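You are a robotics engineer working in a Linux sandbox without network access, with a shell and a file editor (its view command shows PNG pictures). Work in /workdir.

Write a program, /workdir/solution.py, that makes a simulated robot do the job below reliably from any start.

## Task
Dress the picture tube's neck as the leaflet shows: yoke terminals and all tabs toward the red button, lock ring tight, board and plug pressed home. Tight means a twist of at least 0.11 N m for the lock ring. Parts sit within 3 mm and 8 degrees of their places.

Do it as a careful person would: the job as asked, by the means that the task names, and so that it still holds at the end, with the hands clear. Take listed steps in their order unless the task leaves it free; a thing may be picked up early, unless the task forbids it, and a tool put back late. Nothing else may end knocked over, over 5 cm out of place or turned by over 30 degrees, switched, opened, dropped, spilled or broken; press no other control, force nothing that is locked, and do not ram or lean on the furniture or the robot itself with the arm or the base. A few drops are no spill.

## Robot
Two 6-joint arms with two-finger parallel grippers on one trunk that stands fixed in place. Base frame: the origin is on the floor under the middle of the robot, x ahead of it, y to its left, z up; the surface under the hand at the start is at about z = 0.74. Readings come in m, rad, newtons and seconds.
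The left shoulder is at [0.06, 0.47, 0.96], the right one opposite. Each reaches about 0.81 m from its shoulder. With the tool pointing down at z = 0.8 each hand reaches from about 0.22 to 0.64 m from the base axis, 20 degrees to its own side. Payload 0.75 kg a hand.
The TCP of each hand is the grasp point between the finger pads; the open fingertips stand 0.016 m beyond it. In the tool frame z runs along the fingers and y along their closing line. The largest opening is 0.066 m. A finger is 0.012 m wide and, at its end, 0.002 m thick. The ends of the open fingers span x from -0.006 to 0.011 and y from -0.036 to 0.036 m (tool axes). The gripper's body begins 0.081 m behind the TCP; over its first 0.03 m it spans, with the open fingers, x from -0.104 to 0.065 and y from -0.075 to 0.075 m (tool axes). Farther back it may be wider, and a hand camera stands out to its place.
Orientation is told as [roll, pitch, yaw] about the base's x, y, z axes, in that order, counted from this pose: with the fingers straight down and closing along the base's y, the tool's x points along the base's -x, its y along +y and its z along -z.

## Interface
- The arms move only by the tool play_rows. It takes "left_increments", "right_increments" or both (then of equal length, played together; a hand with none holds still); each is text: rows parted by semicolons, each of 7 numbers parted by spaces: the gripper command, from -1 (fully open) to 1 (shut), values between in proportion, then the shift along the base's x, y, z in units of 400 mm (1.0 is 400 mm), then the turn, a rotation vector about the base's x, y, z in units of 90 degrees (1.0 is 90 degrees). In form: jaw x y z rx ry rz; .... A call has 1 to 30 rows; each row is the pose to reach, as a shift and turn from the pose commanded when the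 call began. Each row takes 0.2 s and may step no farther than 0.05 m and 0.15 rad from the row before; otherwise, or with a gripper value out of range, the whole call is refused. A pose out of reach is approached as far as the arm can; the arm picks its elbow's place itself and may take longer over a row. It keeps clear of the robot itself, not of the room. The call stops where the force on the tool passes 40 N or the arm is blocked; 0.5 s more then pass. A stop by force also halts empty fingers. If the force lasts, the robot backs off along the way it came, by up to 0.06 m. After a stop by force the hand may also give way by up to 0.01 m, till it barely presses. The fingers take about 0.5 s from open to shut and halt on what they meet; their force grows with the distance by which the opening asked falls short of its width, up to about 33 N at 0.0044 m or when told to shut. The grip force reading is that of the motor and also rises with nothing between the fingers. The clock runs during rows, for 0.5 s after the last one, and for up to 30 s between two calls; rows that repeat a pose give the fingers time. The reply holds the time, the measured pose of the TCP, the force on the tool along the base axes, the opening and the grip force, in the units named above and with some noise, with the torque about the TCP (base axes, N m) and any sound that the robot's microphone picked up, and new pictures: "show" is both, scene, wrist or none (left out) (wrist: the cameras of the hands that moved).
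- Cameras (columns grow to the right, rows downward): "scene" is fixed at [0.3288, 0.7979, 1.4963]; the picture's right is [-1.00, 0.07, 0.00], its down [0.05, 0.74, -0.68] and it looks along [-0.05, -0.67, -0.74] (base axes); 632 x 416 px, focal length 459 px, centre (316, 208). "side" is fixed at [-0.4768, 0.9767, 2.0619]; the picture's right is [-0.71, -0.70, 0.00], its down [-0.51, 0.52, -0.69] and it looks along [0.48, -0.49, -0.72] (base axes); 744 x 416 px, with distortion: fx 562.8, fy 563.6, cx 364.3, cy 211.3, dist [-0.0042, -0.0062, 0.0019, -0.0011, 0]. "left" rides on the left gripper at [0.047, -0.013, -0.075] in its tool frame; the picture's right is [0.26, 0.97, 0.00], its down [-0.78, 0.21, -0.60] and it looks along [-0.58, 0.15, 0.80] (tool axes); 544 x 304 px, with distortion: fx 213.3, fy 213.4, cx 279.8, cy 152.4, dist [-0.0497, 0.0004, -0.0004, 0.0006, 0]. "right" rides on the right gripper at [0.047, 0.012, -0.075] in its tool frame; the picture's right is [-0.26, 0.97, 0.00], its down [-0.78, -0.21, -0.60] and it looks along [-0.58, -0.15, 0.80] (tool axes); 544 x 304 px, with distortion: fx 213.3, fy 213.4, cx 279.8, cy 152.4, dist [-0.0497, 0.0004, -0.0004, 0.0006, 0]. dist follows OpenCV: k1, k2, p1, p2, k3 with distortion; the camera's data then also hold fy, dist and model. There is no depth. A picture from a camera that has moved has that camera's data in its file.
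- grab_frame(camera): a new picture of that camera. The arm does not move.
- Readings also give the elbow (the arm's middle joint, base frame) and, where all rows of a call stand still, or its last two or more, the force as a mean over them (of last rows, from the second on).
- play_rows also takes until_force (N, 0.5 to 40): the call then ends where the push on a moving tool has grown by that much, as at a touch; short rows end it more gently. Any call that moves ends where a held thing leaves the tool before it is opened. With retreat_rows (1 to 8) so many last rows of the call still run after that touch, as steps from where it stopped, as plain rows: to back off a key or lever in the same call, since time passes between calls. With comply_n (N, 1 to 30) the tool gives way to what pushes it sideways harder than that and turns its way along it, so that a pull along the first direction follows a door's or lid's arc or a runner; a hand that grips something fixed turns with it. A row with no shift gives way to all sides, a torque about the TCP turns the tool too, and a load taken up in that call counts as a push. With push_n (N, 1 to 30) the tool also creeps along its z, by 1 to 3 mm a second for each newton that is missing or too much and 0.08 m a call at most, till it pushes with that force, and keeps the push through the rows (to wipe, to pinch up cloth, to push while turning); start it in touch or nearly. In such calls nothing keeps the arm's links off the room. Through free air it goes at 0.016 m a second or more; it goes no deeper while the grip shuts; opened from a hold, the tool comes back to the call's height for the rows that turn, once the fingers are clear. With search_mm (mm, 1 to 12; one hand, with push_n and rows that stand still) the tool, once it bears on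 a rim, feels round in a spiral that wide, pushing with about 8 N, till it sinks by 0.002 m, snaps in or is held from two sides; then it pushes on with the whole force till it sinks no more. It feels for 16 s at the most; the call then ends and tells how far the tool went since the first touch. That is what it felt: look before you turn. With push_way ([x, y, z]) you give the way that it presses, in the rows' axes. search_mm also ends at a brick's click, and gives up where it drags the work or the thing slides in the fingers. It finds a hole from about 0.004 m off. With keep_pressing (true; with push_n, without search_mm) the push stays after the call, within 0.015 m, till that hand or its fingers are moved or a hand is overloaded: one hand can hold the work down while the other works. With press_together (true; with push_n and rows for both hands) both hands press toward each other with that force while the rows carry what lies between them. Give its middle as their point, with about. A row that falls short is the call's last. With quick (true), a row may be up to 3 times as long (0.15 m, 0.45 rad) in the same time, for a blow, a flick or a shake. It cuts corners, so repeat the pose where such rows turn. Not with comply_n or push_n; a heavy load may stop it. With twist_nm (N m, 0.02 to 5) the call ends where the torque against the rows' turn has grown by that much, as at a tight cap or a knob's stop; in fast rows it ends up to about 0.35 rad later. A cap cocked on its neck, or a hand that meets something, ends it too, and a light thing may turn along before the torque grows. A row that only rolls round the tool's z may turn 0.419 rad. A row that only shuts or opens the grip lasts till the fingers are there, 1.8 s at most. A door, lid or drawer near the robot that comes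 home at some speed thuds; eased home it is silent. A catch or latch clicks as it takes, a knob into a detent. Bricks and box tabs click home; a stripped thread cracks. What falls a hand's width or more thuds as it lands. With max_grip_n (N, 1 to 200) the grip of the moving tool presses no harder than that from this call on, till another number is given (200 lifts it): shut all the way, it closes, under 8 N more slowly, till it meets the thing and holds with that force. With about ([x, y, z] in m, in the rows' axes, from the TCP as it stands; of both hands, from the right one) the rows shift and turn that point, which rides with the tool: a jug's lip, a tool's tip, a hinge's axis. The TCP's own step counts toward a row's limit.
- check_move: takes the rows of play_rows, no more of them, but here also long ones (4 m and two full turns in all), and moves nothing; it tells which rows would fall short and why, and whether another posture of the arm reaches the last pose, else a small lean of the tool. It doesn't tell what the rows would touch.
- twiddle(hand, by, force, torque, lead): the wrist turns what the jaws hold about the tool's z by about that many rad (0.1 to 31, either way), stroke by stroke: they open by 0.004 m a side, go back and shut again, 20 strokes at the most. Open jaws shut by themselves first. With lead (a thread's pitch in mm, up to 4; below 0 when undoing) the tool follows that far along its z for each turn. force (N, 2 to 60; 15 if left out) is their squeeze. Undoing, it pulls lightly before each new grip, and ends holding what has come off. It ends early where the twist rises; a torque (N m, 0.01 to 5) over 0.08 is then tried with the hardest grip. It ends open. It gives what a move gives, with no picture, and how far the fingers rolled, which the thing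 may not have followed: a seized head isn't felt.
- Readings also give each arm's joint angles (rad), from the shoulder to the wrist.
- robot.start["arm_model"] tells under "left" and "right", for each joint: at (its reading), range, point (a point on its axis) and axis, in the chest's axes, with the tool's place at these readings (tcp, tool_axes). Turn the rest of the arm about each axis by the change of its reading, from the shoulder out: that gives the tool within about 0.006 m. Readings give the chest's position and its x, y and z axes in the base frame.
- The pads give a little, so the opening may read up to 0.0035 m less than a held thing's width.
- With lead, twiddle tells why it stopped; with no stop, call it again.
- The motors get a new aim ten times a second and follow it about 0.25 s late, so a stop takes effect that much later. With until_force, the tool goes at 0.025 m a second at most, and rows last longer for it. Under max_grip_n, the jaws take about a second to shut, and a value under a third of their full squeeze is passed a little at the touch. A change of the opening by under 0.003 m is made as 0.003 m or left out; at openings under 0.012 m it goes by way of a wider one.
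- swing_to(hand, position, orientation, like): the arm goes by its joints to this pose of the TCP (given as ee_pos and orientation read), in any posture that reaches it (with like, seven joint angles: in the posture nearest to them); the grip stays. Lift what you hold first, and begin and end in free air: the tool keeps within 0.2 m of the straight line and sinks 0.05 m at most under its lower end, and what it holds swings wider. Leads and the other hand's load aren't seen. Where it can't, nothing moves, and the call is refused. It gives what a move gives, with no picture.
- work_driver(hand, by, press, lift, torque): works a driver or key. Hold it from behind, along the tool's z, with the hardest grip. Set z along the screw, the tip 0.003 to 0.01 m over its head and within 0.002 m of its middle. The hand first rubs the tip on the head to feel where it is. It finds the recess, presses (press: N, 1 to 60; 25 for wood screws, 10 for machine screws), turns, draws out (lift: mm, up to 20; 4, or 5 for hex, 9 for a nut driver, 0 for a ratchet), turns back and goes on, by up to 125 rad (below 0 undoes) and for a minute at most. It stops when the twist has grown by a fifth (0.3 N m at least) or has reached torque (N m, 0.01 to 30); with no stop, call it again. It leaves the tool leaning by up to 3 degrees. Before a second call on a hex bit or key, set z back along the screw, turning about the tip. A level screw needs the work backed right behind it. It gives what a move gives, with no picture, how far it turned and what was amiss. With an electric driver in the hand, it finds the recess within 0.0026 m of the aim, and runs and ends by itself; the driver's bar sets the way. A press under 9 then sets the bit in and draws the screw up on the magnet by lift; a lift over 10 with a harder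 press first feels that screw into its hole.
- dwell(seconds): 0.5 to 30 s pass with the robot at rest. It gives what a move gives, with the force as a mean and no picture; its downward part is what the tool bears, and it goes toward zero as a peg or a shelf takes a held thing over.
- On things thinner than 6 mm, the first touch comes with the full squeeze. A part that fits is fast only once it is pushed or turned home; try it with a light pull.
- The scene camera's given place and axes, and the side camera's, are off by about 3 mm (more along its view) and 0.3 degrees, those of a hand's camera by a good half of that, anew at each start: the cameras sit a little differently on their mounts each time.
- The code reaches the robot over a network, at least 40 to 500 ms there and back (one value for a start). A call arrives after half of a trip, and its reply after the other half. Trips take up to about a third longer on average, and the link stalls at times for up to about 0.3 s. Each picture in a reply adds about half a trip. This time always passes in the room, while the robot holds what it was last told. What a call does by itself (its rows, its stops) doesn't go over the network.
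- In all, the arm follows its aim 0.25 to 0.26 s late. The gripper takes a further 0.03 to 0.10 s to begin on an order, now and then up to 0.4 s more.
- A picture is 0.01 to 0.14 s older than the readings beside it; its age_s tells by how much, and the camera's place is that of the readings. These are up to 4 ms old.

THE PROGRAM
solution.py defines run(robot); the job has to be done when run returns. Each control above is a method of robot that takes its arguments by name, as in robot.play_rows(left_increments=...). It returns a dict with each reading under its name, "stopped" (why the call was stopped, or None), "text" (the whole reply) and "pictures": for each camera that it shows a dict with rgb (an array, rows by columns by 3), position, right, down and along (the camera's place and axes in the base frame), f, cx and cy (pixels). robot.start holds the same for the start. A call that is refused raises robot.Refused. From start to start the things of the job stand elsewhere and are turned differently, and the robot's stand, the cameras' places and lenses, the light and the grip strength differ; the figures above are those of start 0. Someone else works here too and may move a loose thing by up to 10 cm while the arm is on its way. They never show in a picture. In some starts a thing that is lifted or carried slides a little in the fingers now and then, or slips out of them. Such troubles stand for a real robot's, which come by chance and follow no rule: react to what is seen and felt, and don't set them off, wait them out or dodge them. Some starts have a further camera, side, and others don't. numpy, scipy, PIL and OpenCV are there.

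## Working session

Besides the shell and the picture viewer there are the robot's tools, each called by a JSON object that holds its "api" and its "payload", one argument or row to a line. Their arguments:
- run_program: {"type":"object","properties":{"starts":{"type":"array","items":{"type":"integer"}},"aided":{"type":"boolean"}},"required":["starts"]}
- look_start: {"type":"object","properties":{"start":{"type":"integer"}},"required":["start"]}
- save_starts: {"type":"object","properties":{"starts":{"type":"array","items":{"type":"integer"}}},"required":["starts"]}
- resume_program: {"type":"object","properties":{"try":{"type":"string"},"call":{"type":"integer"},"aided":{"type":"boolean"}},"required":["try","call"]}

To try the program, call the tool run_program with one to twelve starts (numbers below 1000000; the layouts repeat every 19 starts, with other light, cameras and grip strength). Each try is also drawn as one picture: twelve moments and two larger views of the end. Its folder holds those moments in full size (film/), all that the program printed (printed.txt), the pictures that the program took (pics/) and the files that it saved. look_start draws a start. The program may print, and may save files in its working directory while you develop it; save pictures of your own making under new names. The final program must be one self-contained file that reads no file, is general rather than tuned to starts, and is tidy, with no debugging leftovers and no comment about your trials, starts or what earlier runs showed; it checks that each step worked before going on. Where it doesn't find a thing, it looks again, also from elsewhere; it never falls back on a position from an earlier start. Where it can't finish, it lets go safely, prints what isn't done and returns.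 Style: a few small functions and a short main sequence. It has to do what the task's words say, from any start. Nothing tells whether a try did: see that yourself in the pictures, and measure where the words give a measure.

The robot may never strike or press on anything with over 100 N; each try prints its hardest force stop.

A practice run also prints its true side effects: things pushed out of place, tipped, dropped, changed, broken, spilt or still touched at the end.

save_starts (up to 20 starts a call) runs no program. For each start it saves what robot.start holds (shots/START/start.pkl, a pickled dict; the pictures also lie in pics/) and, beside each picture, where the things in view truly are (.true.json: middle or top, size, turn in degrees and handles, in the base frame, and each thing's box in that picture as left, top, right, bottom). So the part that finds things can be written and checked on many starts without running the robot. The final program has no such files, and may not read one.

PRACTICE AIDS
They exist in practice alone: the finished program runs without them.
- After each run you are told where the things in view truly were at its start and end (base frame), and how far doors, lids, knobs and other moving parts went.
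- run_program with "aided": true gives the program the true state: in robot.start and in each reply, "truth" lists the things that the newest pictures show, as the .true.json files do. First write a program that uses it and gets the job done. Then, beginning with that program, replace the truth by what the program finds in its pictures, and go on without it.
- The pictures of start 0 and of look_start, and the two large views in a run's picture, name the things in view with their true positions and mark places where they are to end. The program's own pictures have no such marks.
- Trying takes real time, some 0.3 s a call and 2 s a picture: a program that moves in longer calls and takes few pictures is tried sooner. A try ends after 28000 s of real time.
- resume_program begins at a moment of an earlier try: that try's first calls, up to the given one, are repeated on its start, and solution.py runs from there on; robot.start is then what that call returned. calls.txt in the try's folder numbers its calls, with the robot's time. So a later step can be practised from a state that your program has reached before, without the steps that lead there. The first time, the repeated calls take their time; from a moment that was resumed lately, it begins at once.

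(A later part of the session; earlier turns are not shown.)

```bash
cd /workdir; cat src/20_arm.py
```

```text
# ---------------------------------------------------------------- the arms

JOINTS = [0, 1, 3, 4, 5, 6]
OPEN = 0.066
FINGERTIP = np.array([3, 0, 16]) * MM
# Spread of the reading errors: joint zeros, sag of three joints, base shift, camera mount.
ERROR_SPREAD = np.array([12, 15, 15, 40, 50, 40, 8, 6, 3, 12, 12, 12, 1.5, 1.5, 1.5, 3, 3, 3]) * MM
# Torque (N m) on each joint from the upper arm, the forearm and the hand when they stick out level.
GRAVITY = np.array([[0, 6.9, 0, 0, 0, 0], [0, 4.1, 4.1, 0, 0, 0], [0, 0.8, 0.8, 0, 0.8, 0]])
FRICTION = np.array([4, 2, 2, 2.3, 2.5, 6.5]) * MM
SCATTER = np.array([1.2, 1.6, 1.6, 1.2, 1.2, 3]) * MM
NEGLIGIBLE = np.array([0.8, 0.8, 1, 1.5, 1.5, 4]) * MM


def camera_pose(picture):
    axes = np.column_stack([picture["right"], picture["down"], picture["along"]])
    return frame(picture["position"], Rotation.from_matrix(axes).as_matrix())


class Kinematics:
    """Where one arm is at given joint readings, allowing for the errors of those readings."""

    def __init__(self, start, name):
        model = start["arm_model"][name]
        points = np.array(model["point"])[JOINTS]
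        upper = points[2] - points[1]
        self.name, self.side = name, np.sign(model["axis"][0][2])
        self.shoulder = points[1] + start["chest position"]
        self.upper, self.fore, self.hand = length(np.array([upper, points[4] - points[2], model["tcp"] - points[4]]))
        self.crank = np.arctan2(upper @ turn(Z, self.side * model["at"][0])[:, 0], upper[2]) - model["at"][1]
        self.limits = np.array(model["range"])[JOINTS].T
        self.errors = np.zeros(len(ERROR_SPREAD))
        tool = self.forward(np.array(start[name + "_joint angles"])[JOINTS])
        self.mount = inverse(tool) @ camera_pose(start["pictures"][name])

    def links(self, q):
        """Elbow, wrist and tool axes at joint angles q."""
        q = np.moveaxis(q, -1, 0)
        swivel = turn(Z, self.side * q[0])
        elbow = self.shoulder + self.upper * (swivel @ turn(Y, q[1] + self.crank))[..., 2]
        forearm = swivel @ turn(Y, q[1] + q[2])
        axes = forearm @ turn(Z, self.side * q[3]) @ turn(Y, q[4]) @ turn(Z, self.side * q[5])
        return elbow, elbow + self.fore * forearm[..., 2], axes

    def forward(self, q):
        _, wrist, axes = self.links(q)
        return frame(wrist + self.hand * axes[..., 2], axes)

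    def backward(self, pose, roll):
        """Joint angles for a tool pose, with the elbow up and the forearm's roll nearest to the given one."""
        w = np.moveaxis(spot(pose) - self.hand * pose[..., :3, 2] - self.shoulder, -1, 0)
        cosine = (np.square(w).sum(0) - self.upper ** 2 - self.fore ** 2) / (2 * self.upper * self.fore)
        bend, bearing = np.arccos(np.clip(cosine, -1, 1)), np.arctan2(w[1], w[0])
        rise = np.arctan2(np.hypot(w[0], w[1]), w[2]) - np.arctan2(self.fore * np.sin(bend), self.upper + self.fore * cosine)
        m = turn(Y, -rise - bend) @ turn(Z, -bearing) @ pose[..., :3, :3]
        flip = np.where(np.cos(self.side * np.arctan2(m[..., 1, 2], m[..., 0, 2]) - roll) < 0, -1, 1)
        return np.stack([self.side * bearing, rise - self.crank, bend + self.crank,
                         self.side * np.arctan2(flip * m[..., 1, 2], flip * m[..., 0, 2]),
                         flip * np.arccos(np.clip(m[..., 2, 2], -1, 1)),
                         self.side * np.arctan2(flip * m[..., 2, 1], -flip * m[..., 2, 0])], -1)

    def levers(self, q):
        """How far the upper arm, the forearm and the hand stick out, as shares of their lengths."""
        return np.sin(q @ np.array([[0, 0, 0], [1, 1, 1], [0, 1, 1], [0, 0, 0], [0, 0, 1], [0, 0, 0]]) + self.crank * X)

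    def offsets(self, q, errors):
        return errors[..., :6] + (errors[..., 6:9] * self.levers(q)) @ np.eye(6)[[1, 2, 4]]

    def tool_at(self, q, errors=None):
        """Where the tool truly is when the joints read q."""
        errors = self.errors if errors is None else errors
        return shifted(self.forward(q + self.offsets(q, errors)), errors[..., 9:12])

    def camera_at(self, q, errors=None):
        errors = self.errors if errors is None else errors
        return self.tool_at(q, errors) @ self.mount @ nudge(errors[..., 12:])

    def joints_for(self, pose, roll=0.0):
        """The readings at which the tool is truly at the pose."""
        q = self.backward(shifted(pose, -self.errors[9:12]), roll)
        return q - self.offsets(q - self.errors[:6], self.errors)

    def room(self, q):
        """How far (rad) joint angles are from their limits and from a stretched elbow."""
        limits = np.minimum(q - self.limits[0], self.limits[1] - q).min(-1)
        return np.minimum(limits, (q[..., 2] - self.crank - 0.16) / 2)


class Arm(Kinematics):
    """One arm in motion. It aims past its goal by the sag and the friction of its joints, and learns both."""

    def __init__(self, robot, name):
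        super().__init__(robot.start, name)
        self.robot, self.jaw = robot, -1.0
        self.read(robot.start)
        self.aim, self.looks, self.tints = self.q, [], []
        self.lag, self.friction = np.zeros(6), FRICTION.copy()
        self.held, self.grip = None, None

    @property
    def pose(self):
        return self.tool_at(self.q)

    @property
    def eye(self):
        """The camera's pose in the tool frame."""
        return self.mount @ nudge(self.errors[12:])

    def read(self, reply):
        self.reply = reply
        self.q = np.array(reply[self.name + "_joint angles"])[JOINTS]
        self.width = reply[self.name + "_gripper_width"]
        return not reply["stopped"]

    def aims(self, q, way):
        """What to command so that joints which move this way (1, -1, or 0 at rest) come to q."""
        load = self.levers(q) @ GRAVITY
        return q + self.lag - 2.7 * MM * load + way * (self.friction + 1.35 * MM * abs(load))

    def play(self, aims, **options):
        start, poses = self.forward(self.aim), self.forward(np.array(aims))
        turns = Rotation.from_matrix(poses[:, :3, :3] @ start[:3, :3].T).as_rotvec()
        rows = np.column_stack([np.full(len(poses), self.jaw), (spot(poses) - spot(start)) / 0.4, turns / (np.pi / 2)])
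        text = ";".join(" ".join(f"{value:.6f}" for value in row) for row in rows)
        self.aim = aims[-1]
        if self.read(self.robot.play_rows(**{self.name + "_increments": text}, **options)):
            return True
        self.aim = self.q
        return False

    def swing(self, q):
        """Go by the joints, through free air."""
        way = np.sign(q - self.q) * (abs(q - self.q) > 0.02)
        aim = self.aims(q, way)
        pose = self.forward(aim)
        angles = Rotation.from_matrix(pose[:3, :3] @ hand_axes(0).T).as_euler("xyz")
        self.aim = aim
        return self.read(self.robot.swing_to(hand=self.name, position=spot(pose).tolist(), orientation=angles.tolist(),
                                             like=np.insert(aim, 2, 0).tolist()))

    def line(self, goal, step):
        """Joint readings along the straight way to a pose."""
        change = offset(self.pose, goal)
        count = min(int(max(length(change[:3]) / step, length(change[3:]) / 0.05)) + 1, 26)
        path = self.joints_for(self.pose @ nudge(np.linspace(change / count, change, count)), self.q[3])
        path += np.round((self.q - path[0]) / (2 * np.pi)) * 2 * np.pi
        if self.room(path).min() < -0.04 or abs(np.diff(path, axis=0, prepend=[self.q])).max() > 0.5:
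            raise Trouble(f"the {self.name} arm cannot go straight on from here")
        return path

    def go(self, goal, step=10 * MM, **options):
        """Go straight to a pose."""
        return self.follow(self.line(goal, step), **options)

    def follow(self, path, free=True, **options):
        """Go by way of these joint readings. In free air the joints are then eased, so that they do not creep on."""
        last, way, aims = self.q, np.zeros(6), []
        for q in path:
            moved = abs(q - last) > NEGLIGIBLE
            way, last = np.where(moved, np.sign(q - last), way), np.where(moved, q, last)
            aims.append(self.aims(last, way))
        if not self.play(aims + aims[-1:] * 2 + [self.aims(last, 0)] * free, **options):
            return False
        if free:
            short = np.clip(last - self.q, -12 * MM, 12 * MM) * abs(way)
            self.lag += 0.5 * short
            self.friction = np.clip(self.friction + 0.15 * short * way, FRICTION - 2 * MM, FRICTION + 5 * MM)
        return True

    def settle(self, goal, within=0.7 * MM):
        """Go to a pose and correct till the readings agree with it."""
        for attempt in range(8):
            distance, angle = gap(self.pose, goal)
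            if max(distance, angle * 0.06) < within * (1 + attempt / 8):
                return
            if not self.go(goal):
                raise Trouble(f"the {self.name} arm was stopped: {self.reply['stopped']}")
        if gap(self.pose, goal)[0] > within + 3 * MM:
            raise Trouble(f"the {self.name} arm does not get to its place")

    def trim(self, goal, tolerance, **options):
        """Bring the held part nearer to a pose. A joint that moves also scatters, so only those move that it pays to."""
        def plan(moving):
            step = -np.linalg.lstsq(np.vstack([slopes * moving, 10 * np.eye(6)]), np.append(errors, np.zeros(6)), rcond=None)[0]
            return np.square(errors + slopes @ step).sum() + np.square(slopes * moving * SCATTER).sum(), step

        errors, slopes = linearise(lambda step: offset(goal, self.tool_at(self.q + step) @ self.grip) / tolerance, 6)
        step = min(map(plan, np.array(list(itertools.product((0, 1), repeat=6)))), key=lambda found: found[0])[1]
        self.wanted = self.q + step  # dev
        return self.follow([self.q + step / 2, self.q + step], **options)

    def open_to(self, opening, newtons=200):
        self.jaw = float(np.clip(1 - 2 * opening / OPEN, -1, 1))
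        self.play([self.aim] * 3, max_grip_n=newtons)

    def refine(self, given):
        """Sharpen the joint readings with a camera pose, which is free of their steps but has a bias of its own."""
        def tools(bias):
            true = frame(spot(cameras) + bias[:, None, :3], rot(bias[:, None, 3:6]) @ cameras[:, :3, :3])
            return true @ inverse(self.mount @ nudge(bias[:, None, 6:]))

        self.looks.append((self.forward(self.q), given))
        read, cameras = np.array(self.looks).swapaxes(0, 1)
        errors, slopes = linearise(lambda bias: offset(read, tools(bias)) * [5, 5, 5, 1, 1, 1], 12)
        bias = -np.linalg.lstsq(np.vstack([slopes.reshape(-1, 12), 0.7 * np.eye(6, 12)]),
                                np.append(errors, np.zeros(6)), rcond=None)[0]
        self.q = self.q + wrap(self.backward(tools(bias[None])[0, -1], self.q[3]) - self.q)
        self.mount = self.mount @ nudge(bias[6:])

    def look(self):
        """A new picture from the hand's camera, with the fingers marked as hiding what is behind them."""
        picture = self.robot.grab_frame(camera=self.name)["pictures"][self.name]
        self.refine(camera_pose(picture))
        view = View(picture, self)
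        view.hide(fingers(self.width, 2), inverse(self.eye))
        return view
```

```bash
cd /workdir; cat src/30_vision.py src/40_map.py
```

```text
# ---------------------------------------------------------------- seeing

# Colours are told by the logarithms of red / green, of green / blue and of the brightness.
# Hues: angle, its spread, least strength. Greys: least and most brightness, least red / green, most strength.
HUES = {"red": (8, 20, 0.6), "orange": (54, 14, 0.8), "yellow": (84, 13, 0.8), "green": (135, 25, 0.5),
        "blue": (-132, 25, 0.42), "wood": (66, 20, 0.4), "brass": (70, 20, 0.45), "copper": (38, 20, 0.3),
        "felt": (115, 30, 0.25)}
GREYS = {"black": (0, 4.25, -0.1, 0.15), "dark": (0, 4.0, -1, 0.3), "slate": (3.4, 4.45, -0.09, 0.15),
         "grey": (3.9, 5.15, -0.09, 0.15), "glass": (4.35, 6, -0.13, 0.17), "cream": (4.4, 6, -0.07, 0.26),
         "white": (4.4, 6, -0.1, 0.2)}
MAT_COLOUR = np.array([96, 102, 98])
EDGE_NOISE = 0.6


def tones(rgb):
    red, green, blue = np.moveaxis(np.log(rgb + 6), -1, 0)
    return red - green - 0.12, green - blue - 0.12, (red + green + blue) / 3


def likeness(rgb, colour):
    """How well colours match a named one, from 0 to 1."""
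    a, b, light = tones(rgb)
    if colour in HUES:
        hue, spread, least = HUES[colour]
        off = abs(wrap(np.arctan2(b, a) - hue * DEG)) / DEG
        return ramp(off, spread * 1.4, spread * 0.7) * ramp(np.hypot(a, b), least * 0.75, least * 1.15)
    if colour in GREYS:
        low, high, warm, most = GREYS[colour]
        bright = ramp(light, 4.3, 5.25) if colour == "white" else ramp(np.minimum(light - low, high - light), -0.15, 0.15)
        return bright * ramp(a, warm - 0.035, warm + 0.035) * ramp(np.hypot(a, b), most + 0.05, most - 0.05)
    return 0 * light


def balanced(rgb, samples):
    """A picture scaled so that the job board has its usual colour. samples: the board's pixels in this camera so far."""
    pixels = rgb[::9, ::9].reshape(-1, 3)
    a, b, light = tones(pixels)
    samples.append(pixels[(abs(a + 0.21) < 0.11) & (abs(b + 0.11) < 0.12) & (abs(light - 4.65) < 0.45)])
    pixels = np.concatenate(samples[:12])
    return rgb * (MAT_COLOUR / np.median(pixels, 0)).astype(np.float32) if len(pixels) > 50 else rgb


class View:
    """A picture with its lens. Points and poses given to it are in the camera's frame."""

    def __init__(self, picture, arm=None):
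        self.arm, self.q = arm, arm and arm.q
        self.pose = arm.camera_at(self.q) if arm else camera_pose(picture)
        self.focal = np.array([picture["f"], picture.get("fy", picture["f"])])
        self.centre = np.array([picture["cx"], picture["cy"]])
        self.lens = picture.get("dist", np.zeros(5))
        rgb = balanced(cv2.GaussianBlur(picture["rgb"].astype(np.float32), (0, 0), 0.7), arm.tints if arm else [])
        self.image = np.dstack([rgb, np.ones(rgb.shape[:2], np.float32)])

    def hide(self, shape, pose):
        """Mark the part of the picture that a shape covers as unseen."""
        rows, columns = self.image.shape[:2]
        flat = (np.stack(np.meshgrid(np.arange(1, columns, 3), np.arange(1, rows, 3)), -1) - self.centre) / self.focal
        straight = flat
        for _ in range(3):
            straight = flat / (1 + self.lens[0] * np.square(straight).sum(-1, keepdims=True))
        rays = np.dstack([straight, np.ones(flat.shape[:2])])
        free = np.isinf(cast(rays.reshape(-1, 3), [(shape, pose)])[0]).reshape(flat.shape[:2])
        self.image[..., 3] *= cv2.resize(free.astype(np.float32), (columns, rows))

    def project(self, points):
        flat = points[..., :2] / np.maximum(points[..., 2:], MM)
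        k1, k2, p1, p2, k3 = self.lens
        r = np.minimum(np.square(flat).sum(-1, keepdims=True), 4)
        scale = 1 + r * (k1 + r * (k2 + r * k3)) + 2 * (flat @ [p2, p1])[..., None]
        return (flat * scale + r * [p2, p1]) * self.focal + self.centre

    def sample(self, pixels):
        """Colours at a grid of pixels, and whether they are seen."""
        values = cv2.remap(self.image, np.clip(pixels, -9, 9999).astype(np.float32), None, cv2.INTER_LINEAR)
        return values[..., :3], values[..., 3] > 0.9


def match(view, shape, guesses, plane, reach):
    """Slide each guess over a plane, up to reach either way: the best score by colours, and its pose."""
    points = apply(guesses[::3], shape.points).reshape(-1, 3)
    shadow = points * (spot(plane) @ plane[:3, 2] / (points @ plane[:3, 2]))[:, None]
    half = min(abs(apply(inverse(plane), shadow)).max(), 1.6 * shape.size) + 6 * MM
    cells = 18 if reach > half / 2 else 30
    step, rim, side = half / cells, int(reach / half * cells) + 1, 2 * cells + 1
    ticks = np.arange(-cells - rim, cells + rim + 1) * step
    grid = np.stack(np.meshgrid(ticks, ticks, indexing="ij"), -1) @ plane[:3, :2].T + spot(plane)
    rgb, seen = view.sample(view.project(grid))
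    likes = {colour: likeness(rgb, colour) * seen for colour in shape.colours}
    if max(like.sum() for like in likes.values()) < 0.03 * side ** 2:
        return -1.0, guesses[0]
    rays = grid[rim:-rim, rim:-rim].reshape(-1, 3)
    colours = np.array([cast(rays, [(shape, guess)])[1] for guess in guesses]).reshape(-1, side, side)
    scores, weights = 0.0, 1e-6
    for colour, like in likes.items():
        inside = colours == colour
        around = ndimage.maximum_filter(inside, (1, *[1 + 2 * (cells // 9)] * 2)) & ~inside
        within, beside = np.split(mean_under(like, seen, np.concatenate([inside, around])), 2, axis=1)
        weight = np.sqrt(inside.sum((1, 2)))
        scores, weights = scores + weight * (within - beside), weights + weight
    scores = scores / weights + 0.02 * (np.arange(len(guesses)) == 0)
    *place, best = np.unravel_index(scores.argmax(), (2 * rim + 1, 2 * rim + 1, len(guesses)))
    return scores.max(), shifted(guesses[best], plane[:3, :2] @ (np.array(place) - rim) * step)


def mean_under(values, seen, masks):
    """Mean of the seen values under each mask, for every place of the mask."""
    masks = masks.astype(np.float32)
    total, count = (np.array([cv2.matchTemplate(image.astype(np.float32), mask, cv2.TM_CCORR).ravel() for mask in masks]).T
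                    for image in (values, seen))
    return total / np.maximum(count, 0.7 * masks.sum((1, 2)) + 1e-6)


def expected_edges(view, shape, pose, others):
    """Points of a shape where the colour should change. With each: whether it is on a lower rim, whether on a
    round solid, its pixel, the edge's normal there, and the colours before and after."""
    eye = spot(inverse(pose))
    rows = []
    for solid in (solid for solid in shape.solids if solid.rounding is not None):
        for points, along in solid.edges(eye, max(2.5 * length(eye - shape.level * Z) / view.focal[0], MM)):
            across = unit(np.cross(points - eye, along))
            square = np.where(along[:, 2] > 0.5, abs(across).sum(1) if isinstance(solid, Block) else 1,
                              abs(across[:, 2]) + length(across[:, :2]))
            rows.append(np.column_stack([points, along, across, solid.rounding * MM * (square - 1),
                                         points[:, 2] < solid.low + 1e-6, np.full(len(points), isinstance(solid, Pipe))]))
    points, along, across, cut, lower, circular = np.hsplit(np.concatenate(rows), [3, 6, 9, 10, 11])
    reach = length(points - eye)
    (deep_a, a), (deep_b, b) = (cast(apply(pose, points + sign * across * reach[:, None] / view.focal[0]),
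                                     [(shape, pose), *others]) for sign in (-0.4, 0.4))
    points = points + across * cut * np.clip(30 * (np.minimum(deep_a, 2) - np.minimum(deep_b, 2)), -1, 1)[:, None]
    pixels, ahead, aside = (view.project(apply(pose, points + 0.1 * MM * way)) for way in (0, along, across))
    normals = unit(ahead - pixels)[:, ::-1] * [-1, 1]
    normals *= np.sign(((aside - pixels) * normals).sum(1))[:, None]
    keep = (a != b) & (np.maximum(deep_a, deep_b) > 1 - MM / reach)
    keep &= view.sample(pixels[:, None] + normals[:, None] * np.array([[-3], [3]]))[1].all(1)
    return [values[keep] for values in (points, lower, circular, pixels, normals, a, b)]


def find_edges(view, pixels, normals, before, after, width):
    """How far along each normal the one colour turns into the other, and whether it does."""
    ticks = np.arange(-width - 3, width + 3.1, 0.5)
    rgb, seen = view.sample(pixels[:, None] + normals[:, None] * ticks[:, None])
    profile = np.zeros(seen.shape)
    for colour in {*before, *after}:
        profile += likeness(rgb, colour) * (1.0 * (before == colour) - (after == colour))[:, None]
    total, middle = np.cumsum(profile, 1), np.arange(6, len(ticks) - 6)
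    steps = (total[:, middle - 1] - total[:, middle - 6] - total[:, middle + 5] + total[:, middle]) / 5
    contrast = length(np.log(rgb[:, middle - 3] + 6) - np.log(rgb[:, middle + 3] + 6))
    steps += 0.3 * ramp(contrast, 0.1, 0.7) - 0.15 * abs(ticks[middle]) / width
    steps *= seen[:, middle - 4] & seen[:, middle + 4]
    rough = ticks[middle[steps.argmax(1)]]
    fine = rough
    for _ in range(2):
        rgb = view.sample(pixels[:, None] + normals[:, None] * (fine[:, None] + np.arange(-2.5, 2.6, 0.5))[..., None])[0]
        change = rgb[:, :1] - rgb[:, -1:]
        share = np.clip(((rgb - rgb[:, -1:]) * change).sum(2) / (np.square(change).sum(2) + 1e-6), 0, 1)
        fine = fine - 2.5 + (share[:, 1:] + share[:, :-1]).sum(1) / 4
    return fine, (steps.max(1) > 0.35) & (abs(fine - rough) < 1.8) & (length(change[:, 0]) > 9)


@dataclass
class Sighting:
    """A pose in a camera's frame. For a nudge of it, base + slope @ nudge is the misfit to the picture."""
    arm: "Arm"
    q: np.ndarray
    pose: np.ndarray
    base: np.ndarray
    slope: np.ndarray
    share: float


def fit(view, shape, guess, spread, pivot, others=(), widths=(5, 3, 2)):
    """Fit a shape's edges to the picture. spread: how far off the guess may be, in the pivot's frame on the shape."""
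    state, spread = np.zeros(8), np.append(spread, [0.3, 0.6])

    def placed(change):
        return guess @ pivot @ nudge(change) @ inverse(pivot)

    def misfit(poses, extras):
        """Edges look a little swollen, and dark lower rims a little high: two extra unknowns."""
        local = np.where(circular, points @ turn(Z, heading(inverse(pose) @ poses)), points)
        model = view.project(apply(poses, local + lower * MM * Z * (0.5 + extras[:, 1, None, None])))
        return ((model - pixels) * normals).sum(-1) + extras[:, :1] * outward

    for width in widths:
        pose = placed(state)
        points, lower, circular, pixels, normals, before, after = expected_edges(view, shape, pose, others)
        if len(points) < 12:
            return None
        shift, found = find_edges(view, pixels, normals, before, after, width)
        if found.sum() < 10:
            return None
        outward = (1.0 * np.isin(before, shape.colours) - np.isin(after, shape.colours))[found]
        pixels = pixels + normals * shift[:, None]
        points, lower, circular, pixels, normals = (v[found] for v in (points, lower, circular, pixels, normals))
        for scale in (width / 2, width / 3, width / 5):
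            errors, slopes = linearise(lambda step: misfit(placed(state + step), (state + step)[:, 6:]), 8)
            weights = 1 / np.hypot(1, errors / scale) / EDGE_NOISE
            state -= np.linalg.lstsq(np.vstack([slopes * weights[:, None], np.diag(1 / spread)]),
                                     np.append(errors * weights, state / spread), rcond=None)[0]
    best = placed(state)
    errors, slopes = linearise(lambda step: misfit(best @ nudge(step[:, 2:]), state[6:] + step[:, :2]), 8)
    prior = np.column_stack([np.eye(2, 8), state[6:]]) / spread[6:, None]
    root = np.linalg.qr(np.vstack([np.column_stack([slopes, errors]) * weights[:, None], prior]), "r")[2:8, 2:]
    return Sighting(view.arm, view.q, best, *blurred(root, best, points.mean(0)), (abs(errors) < 0.9).sum() / len(found))


def blurred(root, pose, middle):
    """Base and slope of a fit, weakened by what the camera's pose and the shape round the middle may be off."""
    ray = middle - spot(inverse(pose))
    doubt = np.diag([(0.15 * MM + 0.001 * length(ray)) ** 2] * 3 + [(0.8 * DEG) ** 2] * 3)
    doubt[:3, :3] += np.outer(ray, ray) * 0.008 ** 2
    slope = np.hstack([root[:, :3], root[:, 3:6] + root[:, :3] @ (middle @ SKEW).reshape(3, 3)])
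    root = np.linalg.solve(np.linalg.cholesky(np.eye(6) + slope @ doubt @ slope.T), root)
    return root[:, 6], root[:, :6]


def share_seen(view, shape, pose, others):
    """How much of a shape, posed in the base frame, is near enough, in the picture and not behind other things."""
    points = apply(inverse(view.pose) @ pose, shape.points[::1 + len(shape.points) // 60])
    if view.arm and length(points).min() > 0.38:
        return 0.0
    return np.mean(view.sample(view.project(points)[None])[1][0] & (cast(points, others)[0] > 0.97))

# ---------------------------------------------------------------- where things are

MAT = 0.748
LEVELS = MAT + np.array([0, 8, -8]) * MM  # the job board, the rests on it, the table beside it
FLAT = np.array([60 * MM, 60 * MM, 0.2 * MM, 0.2 * DEG, 0.2 * DEG, 1.0])
LOOSE = np.array([60 * MM, 60 * MM, 8 * MM, 15 * DEG, 15 * DEG, 1.0])


def lying(name):
    """How a thing lies on a spot at the origin."""
    return frame((-8 * MM, 0, 6 * MM), turn(Y, np.pi / 2)) if name == "plug" else frame()


@dataclass(eq=False)
class Mark:
    """A thing at rest, seen in one picture or more. spread: how far it may be from the expected pose."""
    name: str
    pose: np.ndarray
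    expected: np.ndarray
    spread: np.ndarray
    sightings: list = field(default_factory=list)

    @property
    def shape(self):
        return SHAPES[self.name]

    @property
    def middle(self):
        return spot(self.pose @ frame(self.shape.level * Z))

    def lay_flat(self):
        """Take the thing to lie flat from now on, if it nearly does on one of the known levels."""
        foot = self.pose @ inverse(lying(self.name))
        level = LEVELS[abs(LEVELS - foot[2, 3]).argmin()]
        if abs(level - foot[2, 3]) < 3.5 * MM and slant(foot) < 6 * DEG:
            self.expected, self.spread = upright([*foot[:2, 3], level], heading(foot)) @ lying(self.name), FLAT


def level_offset(mark, pose):
    """Like offset, but in level axes whichever way the thing lies."""
    level = frame(spot(mark.expected))
    return offset(level, pose @ inverse(mark.expected) @ level)


def sighting_misfits(arm, pairs):
    """Misfits of (mark, sighting) pairs, and their slopes along the arm's errors and the marks' nudges."""
    marks, seen, base, slope, q = map(np.array, zip(*[(mark.pose, s.pose, s.base, s.slope, s.q) for mark, s in pairs]))

    def misfit(steps):
        cameras = arm.camera_at(q, arm.errors + steps[:, None, 6:])
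        return base + (slope @ offset(cameras @ seen, marks @ nudge(steps[:, None]))[..., None])[..., 0]

    return linearise(misfit, 6 + len(arm.errors))


def adjust(arms, marks, rounds=2):
    """Find the poses of the marks and the arms' reading errors that explain all sightings best."""
    count = len(ERROR_SPREAD)
    slots = {mark: 2 * count + 6 * i + np.arange(6) for i, mark in enumerate(marks)}
    for _ in range(rounds):
        matrix, pull = np.zeros((2 * count + 6 * len(marks),) * 2), np.zeros(2 * count + 6 * len(marks))

        def add(columns, errors, slopes, weight=1.0):
            matrix[np.ix_(columns, columns)] += weight * slopes.T @ slopes
            pull[columns] += weight * slopes.T @ errors

        for mark in marks:
            add(slots[mark], *linearise(lambda step: level_offset(mark, mark.pose @ nudge(step)) / mark.spread, 6))
        for i, arm in enumerate(arms):
            own = i * count + np.arange(count)
            add(own, arm.errors / ERROR_SPREAD, np.diag(1 / ERROR_SPREAD))
            pairs = [(mark, s) for mark in marks for s in mark.sightings if s.arm is arm]
            for (mark, _), errors, slopes in zip(pairs, *sighting_misfits(arm, pairs)) if pairs else ():
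                add(np.append(slots[mark], own), errors, slopes, 1 / np.sqrt(1 + errors @ errors / 8))
        step = -np.linalg.solve(matrix, pull)
        for i, arm in enumerate(arms):
            arm.errors = arm.errors + step[i * count:(i + 1) * count]
        for mark in marks:
            mark.pose = mark.pose @ nudge(step[slots[mark]])
```

```bash
cd /workdir; cat src/50_bench.py src/55_ways.py
```

```text
# ---------------------------------------------------------------- the bench

ORDER = ["cushion", "yoke", "red ring", "red ring", "spacer", "blue ring", "blue ring", "spacer",
         "yellow ring", "yellow ring", "lock ring", "board", "plug"]
ON_RESTS = {"cushion", "red ring", "blue ring", "yellow ring", "spacer"}
TILE = 0.1
TILES = np.array(list(itertools.product(np.arange(0.23, 0.6, TILE), np.arange(-0.55, 0.7, TILE), [MAT])))


class Bench:
    """What stands where, as far as the cameras have shown it."""

    def __init__(self, robot):
        self.robot = robot
        self.arms = [Arm(robot, name) for name in ("left", "right")]
        self.marks, self.loose, self.stack = [], [], []
        self.fixtures = [(PLATFORM, frame())]
        self.rough = True

    @property
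    def tube(self):
        return next((mark for mark in self.stack + self.loose if mark.name == "tube"), None)

    def missing(self):
        found = [mark.name for mark in self.loose + self.stack] + [arm.held for arm in self.arms]
        return [name for name in SHAPES if found.count(name) < (["tube"] + ORDER).count(name)]

    def standing(self, without=None):
        """Shapes and poses of all that stands on the table."""
        things = [(mark.shape, mark.pose) for mark in self.loose + self.stack if mark is not without]
        return things + self.fixtures + ([(LEAFLET, frame(spot(self.tube.pose)))] if self.tube else [])

    def scenery(self, view, without=None):
        """The same in a camera's frame, with what its hand holds."""
        camera, arm = inverse(view.pose), view.arm
        held = [(SHAPES[arm.held], inverse(arm.eye) @ arm.grip)] if arm and arm.held else []
        return [(shape, camera @ pose) for shape, pose in self.standing(without)] + held

    def add(self, group, name, pose, spread, sightings=()):
        mark = Mark(name, pose, pose, spread, [s for s in sightings if s.arm])
        self.marks.append(mark)
        group.append(mark)
        return mark

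    def update(self, *views):
        self.marks = [mark for mark in self.marks if mark.sightings or mark in self.loose + self.stack]
        adjust(self.arms, self.marks, 4 if self.rough else 2)
        for view in (view for view in views if view.arm):
            view.pose = view.arm.camera_at(view.q)
        for mark in self.loose:
            if mark.spread is LOOSE and len(mark.sightings) > 2 and not self.rough:
                mark.lay_flat()

    def slide(self, view, name, pose, reach, step=20 * DEG):
        """The best score by colours for a thing near a pose, however it is turned, and where that is."""
        shape, camera = SHAPES[name], inverse(view.pose)
        plane = frame(spot(pose @ frame(shape.level * Z)))
        period = 2 * np.pi if name == "plug" else shape.period
        yaws = np.arange(0, period + 1e-6, step)[:-1 if period else None]
        score, found = match(view, shape, camera @ plane @ upright(0 * Z, yaws) @ inverse(plane) @ pose, camera @ plane, reach)
        return score, view.pose @ found

    def measure(self, view, name, pose, others, flat):
        """Fit a thing that stands near a pose to a picture."""
        spread = [4 * MM, 4 * MM, 2 * MM, 2 * DEG, 2 * DEG, 10 * DEG] if flat else \
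            [4 * MM, 4 * MM, 8 * MM, 8 * DEG, 8 * DEG, 10 * DEG]
        level = inverse(pose) @ frame(spot(pose @ frame(SHAPES[name].level * Z)))
        sighting = fit(view, SHAPES[name], inverse(view.pose) @ pose, spread, level, others)
        return sighting if sighting and sighting.share > 0.5 else None

    def observe(self, view):
        """Take in a picture: measure the things in it anew, and look for those that are missing or have moved."""
        for mark in self.loose + self.stack:
            others = self.scenery(view, mark)
            seen = share_seen(view, mark.shape, mark.pose, others)
            if view.arm and mark in self.stack and length(spot(view.pose) - mark.middle) < 0.4:
                mark.sightings += filter(None, [self.measure(view, mark.name, mark.pose, others, True)])
            if seen < 0.55 or not view.arm or mark in self.stack:
                continue
            score, pose = self.slide(view, mark.name, mark.pose, 45 * MM if self.rough else 8 * MM)
            flat = mark.spread is FLAT and not self.rough
            sighting = self.measure(view, mark.name, pose, others, flat) if score > 0.2 else None
            distance, angle = gap(mark.pose, pose)
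            if sighting and angle < 30 * DEG and (self.rough or distance < 6 * MM):
                mark.sightings.append(sighting)
            elif seen > 0.9 and (sighting or score < 0.15 and not self.rough):
                self.loose.remove(mark)
                print("   lost", mark.name, round(score, 2), gap(mark.pose, pose))  # dev
        self.update(view)
        if self.missing():
            self.discover(view)
        return view

    def stack_shift(self, view):
        """How far beside its mapped place the tube with its parts stands, going by this picture alone."""
        slopes, errors = [np.diag(1 / np.array([1.2, 1.2, 0.8])) / MM], [np.zeros(3)]
        for mark in self.stack:
            for s in (s for s in mark.sightings if s.q is view.q):
                errors.append(s.base + s.slope @ offset(view.pose @ s.pose, mark.pose))
                slopes.append(s.slope[:, :3] @ mark.pose[:3, :3].T)
                VERBOSE and print("      ", mark.name, round(s.share, 2), errors[-1] @ errors[-1])  # dev
        return -np.linalg.lstsq(np.vstack(slopes), np.concatenate(errors), rcond=None)[0]

    def discover(self, view):
        """Search a whole picture for the missing things."""
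        finds = []
        for name in self.missing() if self.tube else ["tube"]:
            for tile in TILES:
                near = not view.arm or length(tile - spot(view.pose)) < 0.43
                if near and (not self.tube or length(tile - self.tube.middle) < 0.5):
                    pose = frame(tile + 8 * MM * Z * (name in ON_RESTS)) @ lying(name)
                    finds.append((*self.slide(view, name, pose, TILE / 2, np.pi), name))
        for score, pose, name in sorted(finds, key=lambda find: -find[0]):
            if score < 0.25 or name not in self.missing():
                continue
            shape, others = SHAPES[name], self.scenery(view)
            for _ in range(2):
                score, pose = self.slide(view, name, pose, shape.size / 4 + 3 * MM)
            taken = any(length((mark.middle - spot(pose))[:2]) < max(mark.shape.radius, shape.radius) / 2
                        for mark in self.loose + self.stack)
            if score > 0.4 and not taken and share_seen(view, shape, pose, others) > 0.8:
                if sighting := self.measure(view, name, pose, others, False):
                    flat = self.rough and name not in ("yoke", "plug")
                    self.add(self.loose, name, pose, FLAT if flat else LOOSE, [sighting])
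                    self.rough or print("   found", name, round(score, 2), spot(pose) * 1e3, heading(pose) / DEG)  # dev
        self.update(view)

    def review(self, views):
        """Measure everything again, now that the arms' errors are roughly known. Forget what only one picture shows."""
        self.update(*views)
        self.rough = False
        for mark in self.marks:
            mark.sightings = []
        for mark in self.loose:
            for view in views:
                others = self.scenery(view, mark)
                if share_seen(view, mark.shape, mark.pose, others) > 0.55:
                    mark.sightings += filter(None, [self.measure(view, mark.name, mark.pose, others, mark.spread is FLAT)])
        self.loose = [mark for mark in self.loose if mark.sightings]
        self.update()


# ---------------------------------------------------------------- ways through the room

PARK = np.array([-0.1, -0.39, 1.8, 0, 1.73, 0])
# Where the left hand goes to see the table from a safe height: x, y, yaw and lean. The right hand mirrors it.
STATIONS = [(0.32, 0.42, 0, -20), (0.40, 0.40, -70, -15), (0.30, 0.30, 40, -15), (0.36, 0.24, -30, -25),
            (0.42, 0.28, -120, -5), (0.33, 0.14, -60, 0), (0.29, 0.15, 10, -10), (0.28, 0.05, -10, 0)]
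SWEEP = np.array([0.6, 0.6, 0.5, 0.2, 0.2, 0.12])  # about how far the hand moves for a radian of each joint
DETOURS = np.array([[swivel, -rise, -bend, 0, 0, 0] for swivel in (0, -0.15, 0.15)
                    for rise, bend in ((0.15, 0), (0.3, 0), (0.5, 0), (0.3, -0.2), (0.1, 0.2))])


def clearance(bench, arm, q, opening=None, without=None):
    """The least room that the arm has at any of these joint readings; with an opening, its fingers and load as well."""
    tool, (elbow, wrist, _) = arm.tool_at(q), arm.links(q)
    groups = [(apply(tool, HAND.points), 2 * MM), (np.linspace(elbow, wrist, 8), 42 * MM)]
    if opening is not None:
        groups.append((apply(tool, fingers(opening).points), 0))
        if arm.held and arm.held != without:
            groups.append((apply(tool @ arm.grip, SHAPES[arm.held].points), 0))
    points = np.concatenate([group.reshape(-1, 3) for group, _ in groups])
    margins = np.concatenate([np.full(group.size // 3, margin) for group, margin in groups])
    floor = points[:, 2] - LEVELS.min()
    if bench.tube:
        floor = np.minimum(floor, JOB_BOARD.distance(frame(spot(bench.tube.pose)), points))
    least = (floor - margins + 3 * MM * (margins == 0)).min()
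    for shape, pose in bench.standing(without):
        near = length(points - spot(pose)) < shape.size + 0.08
        if near.any():
            least = min(least, (shape.distance(pose, points[near]) - margins[near]).min())
    return least


def stretch(a, b):
    """Joint readings, close together, from a to b."""
    return np.linspace(a, b, 3 + int(abs(b - a) @ SWEEP / 0.02))


def route(bench, arm, goal):
    """Joint readings by way of which the arm gets to its goal with room to spare, or None."""
    @functools.cache
    def room(q):
        return clearance(bench, arm, np.array(q), arm.width)

    def detours(q):
        lifted = arm.joints_for(shifted(arm.tool_at(q), np.outer([0.04, 0.08, 0.14], Z)), q[3])
        options = [*lifted, *(q + DETOURS), np.r_[q[0], PARK[1:3], q[3:]], PARK]
        return [q] + [option for option in options if arm.room(option) > 0 and room(tuple(option)) > 25 * MM]

    @functools.cache
    def clear(a, b):
        path = stretch(np.array(a), np.array(b))
        near_end = min(room(a), room(b), 26 * MM) - 4 * MM
        return clearance(bench, arm, path[1:-1], arm.width) > near_end and \
            (len(path) < 10 or clearance(bench, arm, path[4:-4], arm.width) > 18 * MM)

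    routes = [np.array([arm.q, a, b, goal]) for a, b in itertools.product(detours(arm.q), detours(goal))]
    for stops in sorted(routes, key=lambda stops: (abs(np.diff(stops, axis=0)) @ SWEEP).sum()):
        if all(clear(*map(tuple, stops[i:i + 2])) for i in (0, 2, 1)):
            return stops[1:]
    return None


def swing_along(arm, goal):
    """Swing to the goal, in shorter parts where the tool would stray far from the straight line."""
    if abs(goal - arm.q).max() < 0.03:
        return
    path = spot(arm.forward(stretch(arm.q, goal)))
    straight = np.linspace(path[0], path[-1], len(path))
    if length(path - straight).max() > 0.13 or path[:, 2].min() < straight[:, 2].min() - 0.025:
        swing_along(arm, (arm.q + goal) / 2)
        swing_along(arm, goal)
    elif not arm.swing(goal):
        raise Trouble(f"the {arm.name} arm was stopped: {arm.reply['stopped']}")


def travel(bench, arm, goal):
    """Take an arm to these joint readings, with the other one out of the way."""
    for other in bench.arms:
        if other is not arm and abs(other.q - PARK).max() > 0.1 and goal is not PARK:
            travel(bench, other, PARK)
    stops = route(bench, arm, goal)
    if stops is None:
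        raise Trouble(f"the {arm.name} arm finds no free way")
    for stop in stops:
        swing_along(arm, stop)


def awkwardness(arm, q):
    """A cost for joint readings: high near the limits and near a straight wrist, endless past them."""
    room, bend = arm.room(q), abs(q[..., 4])
    return np.where((room > 0.03) & (bend > 0.15), ramp(room, 0.2, 0) ** 2 + ramp(bend, 0.45, 0.15) ** 2, np.inf)


def cheapest(costs, surcharge, tries=400):
    """Index and amount of the lowest cost, counting a surcharge that is dear to work out. The index may be None."""
    best, least = None, np.inf
    for flat in np.argsort(costs, axis=None)[:tries]:
        index = np.unravel_index(flat, costs.shape)
        if costs[index] >= least - 0.05:
            break
        if (total := costs[index] + surcharge(index)) < least:
            best, least = index, total
    return best, least


def unless(good):
    return 0.0 if good else np.inf


def tightness(bench, arm, q, opening, without=None, least=MM, roomy=25 * MM):
    """A cost for joint readings that bring the hand close to things, endless where it or the fingers touch them."""
    if clearance(bench, arm, q, opening, without) < least:
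        return np.inf
    room = clearance(bench, arm, q, None, without)
    return 2 * ramp(room, roomy, 3 * MM) ** 2 + unless(room > 3 * MM)


def inspect(bench, arm, point, distance, toward, slope=45 * DEG):
    """Look at a point from a distance, as nearly as can be from the side given by a heading and at a slope."""
    yaws, leans = np.meshgrid(np.arange(0, 360, 15) * DEG, np.arange(-36, 50, 12) * DEG)
    sight = unit(np.array([-0.27, 0, 1]))
    axes = hand_axes(yaws, leans)
    poses = frame(point - axes @ (spot(arm.eye) + distance * sight), axes)
    q = arm.joints_for(poses)
    wanted = -turn(Z, toward) @ turn(Y, np.pi / 2 - slope) @ Z
    costs = 3 * angle_between(axes @ sight, wanted) ** 2 + awkwardness(arm, q)
    best, _ = cheapest(costs, lambda i: unless(clearance(bench, arm, q[i], arm.width) > 20 * MM))
    if best is not None:
        travel(bench, arm, q[best])
        return bench.observe(arm.look())
    return None


def survey(bench):
    """Look over the whole table, first with the fixed camera and then with each hand's."""
    for arm in bench.arms:
        travel(bench, arm, PARK)
    bench.observe(View(bench.robot.grab_frame(camera="scene")["pictures"]["scene"]))
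    views = []
    for arm in bench.arms:
        for x, y, yaw, lean in STATIONS:
            pose = frame((x, -arm.side * y, 0.99), hand_axes(-arm.side * yaw * DEG, lean * DEG))
            swing_along(arm, arm.joints_for(pose))
            views.append(bench.observe(arm.look()))
        swing_along(arm, PARK)
    bench.review(views)
    if bench.missing():
        for view in views:
            bench.discover(view)
        bench.review(views)
    if not bench.tube:
        raise Trouble("the picture tube is not to be seen")
    bench.stack.append(bench.loose.pop(bench.loose.index(bench.tube)))
    bench.fixtures += [(REST, upright(spot(mark.pose), heading(bench.tube.pose)))
                       for mark in bench.loose if mark.name in ON_RESTS]
```

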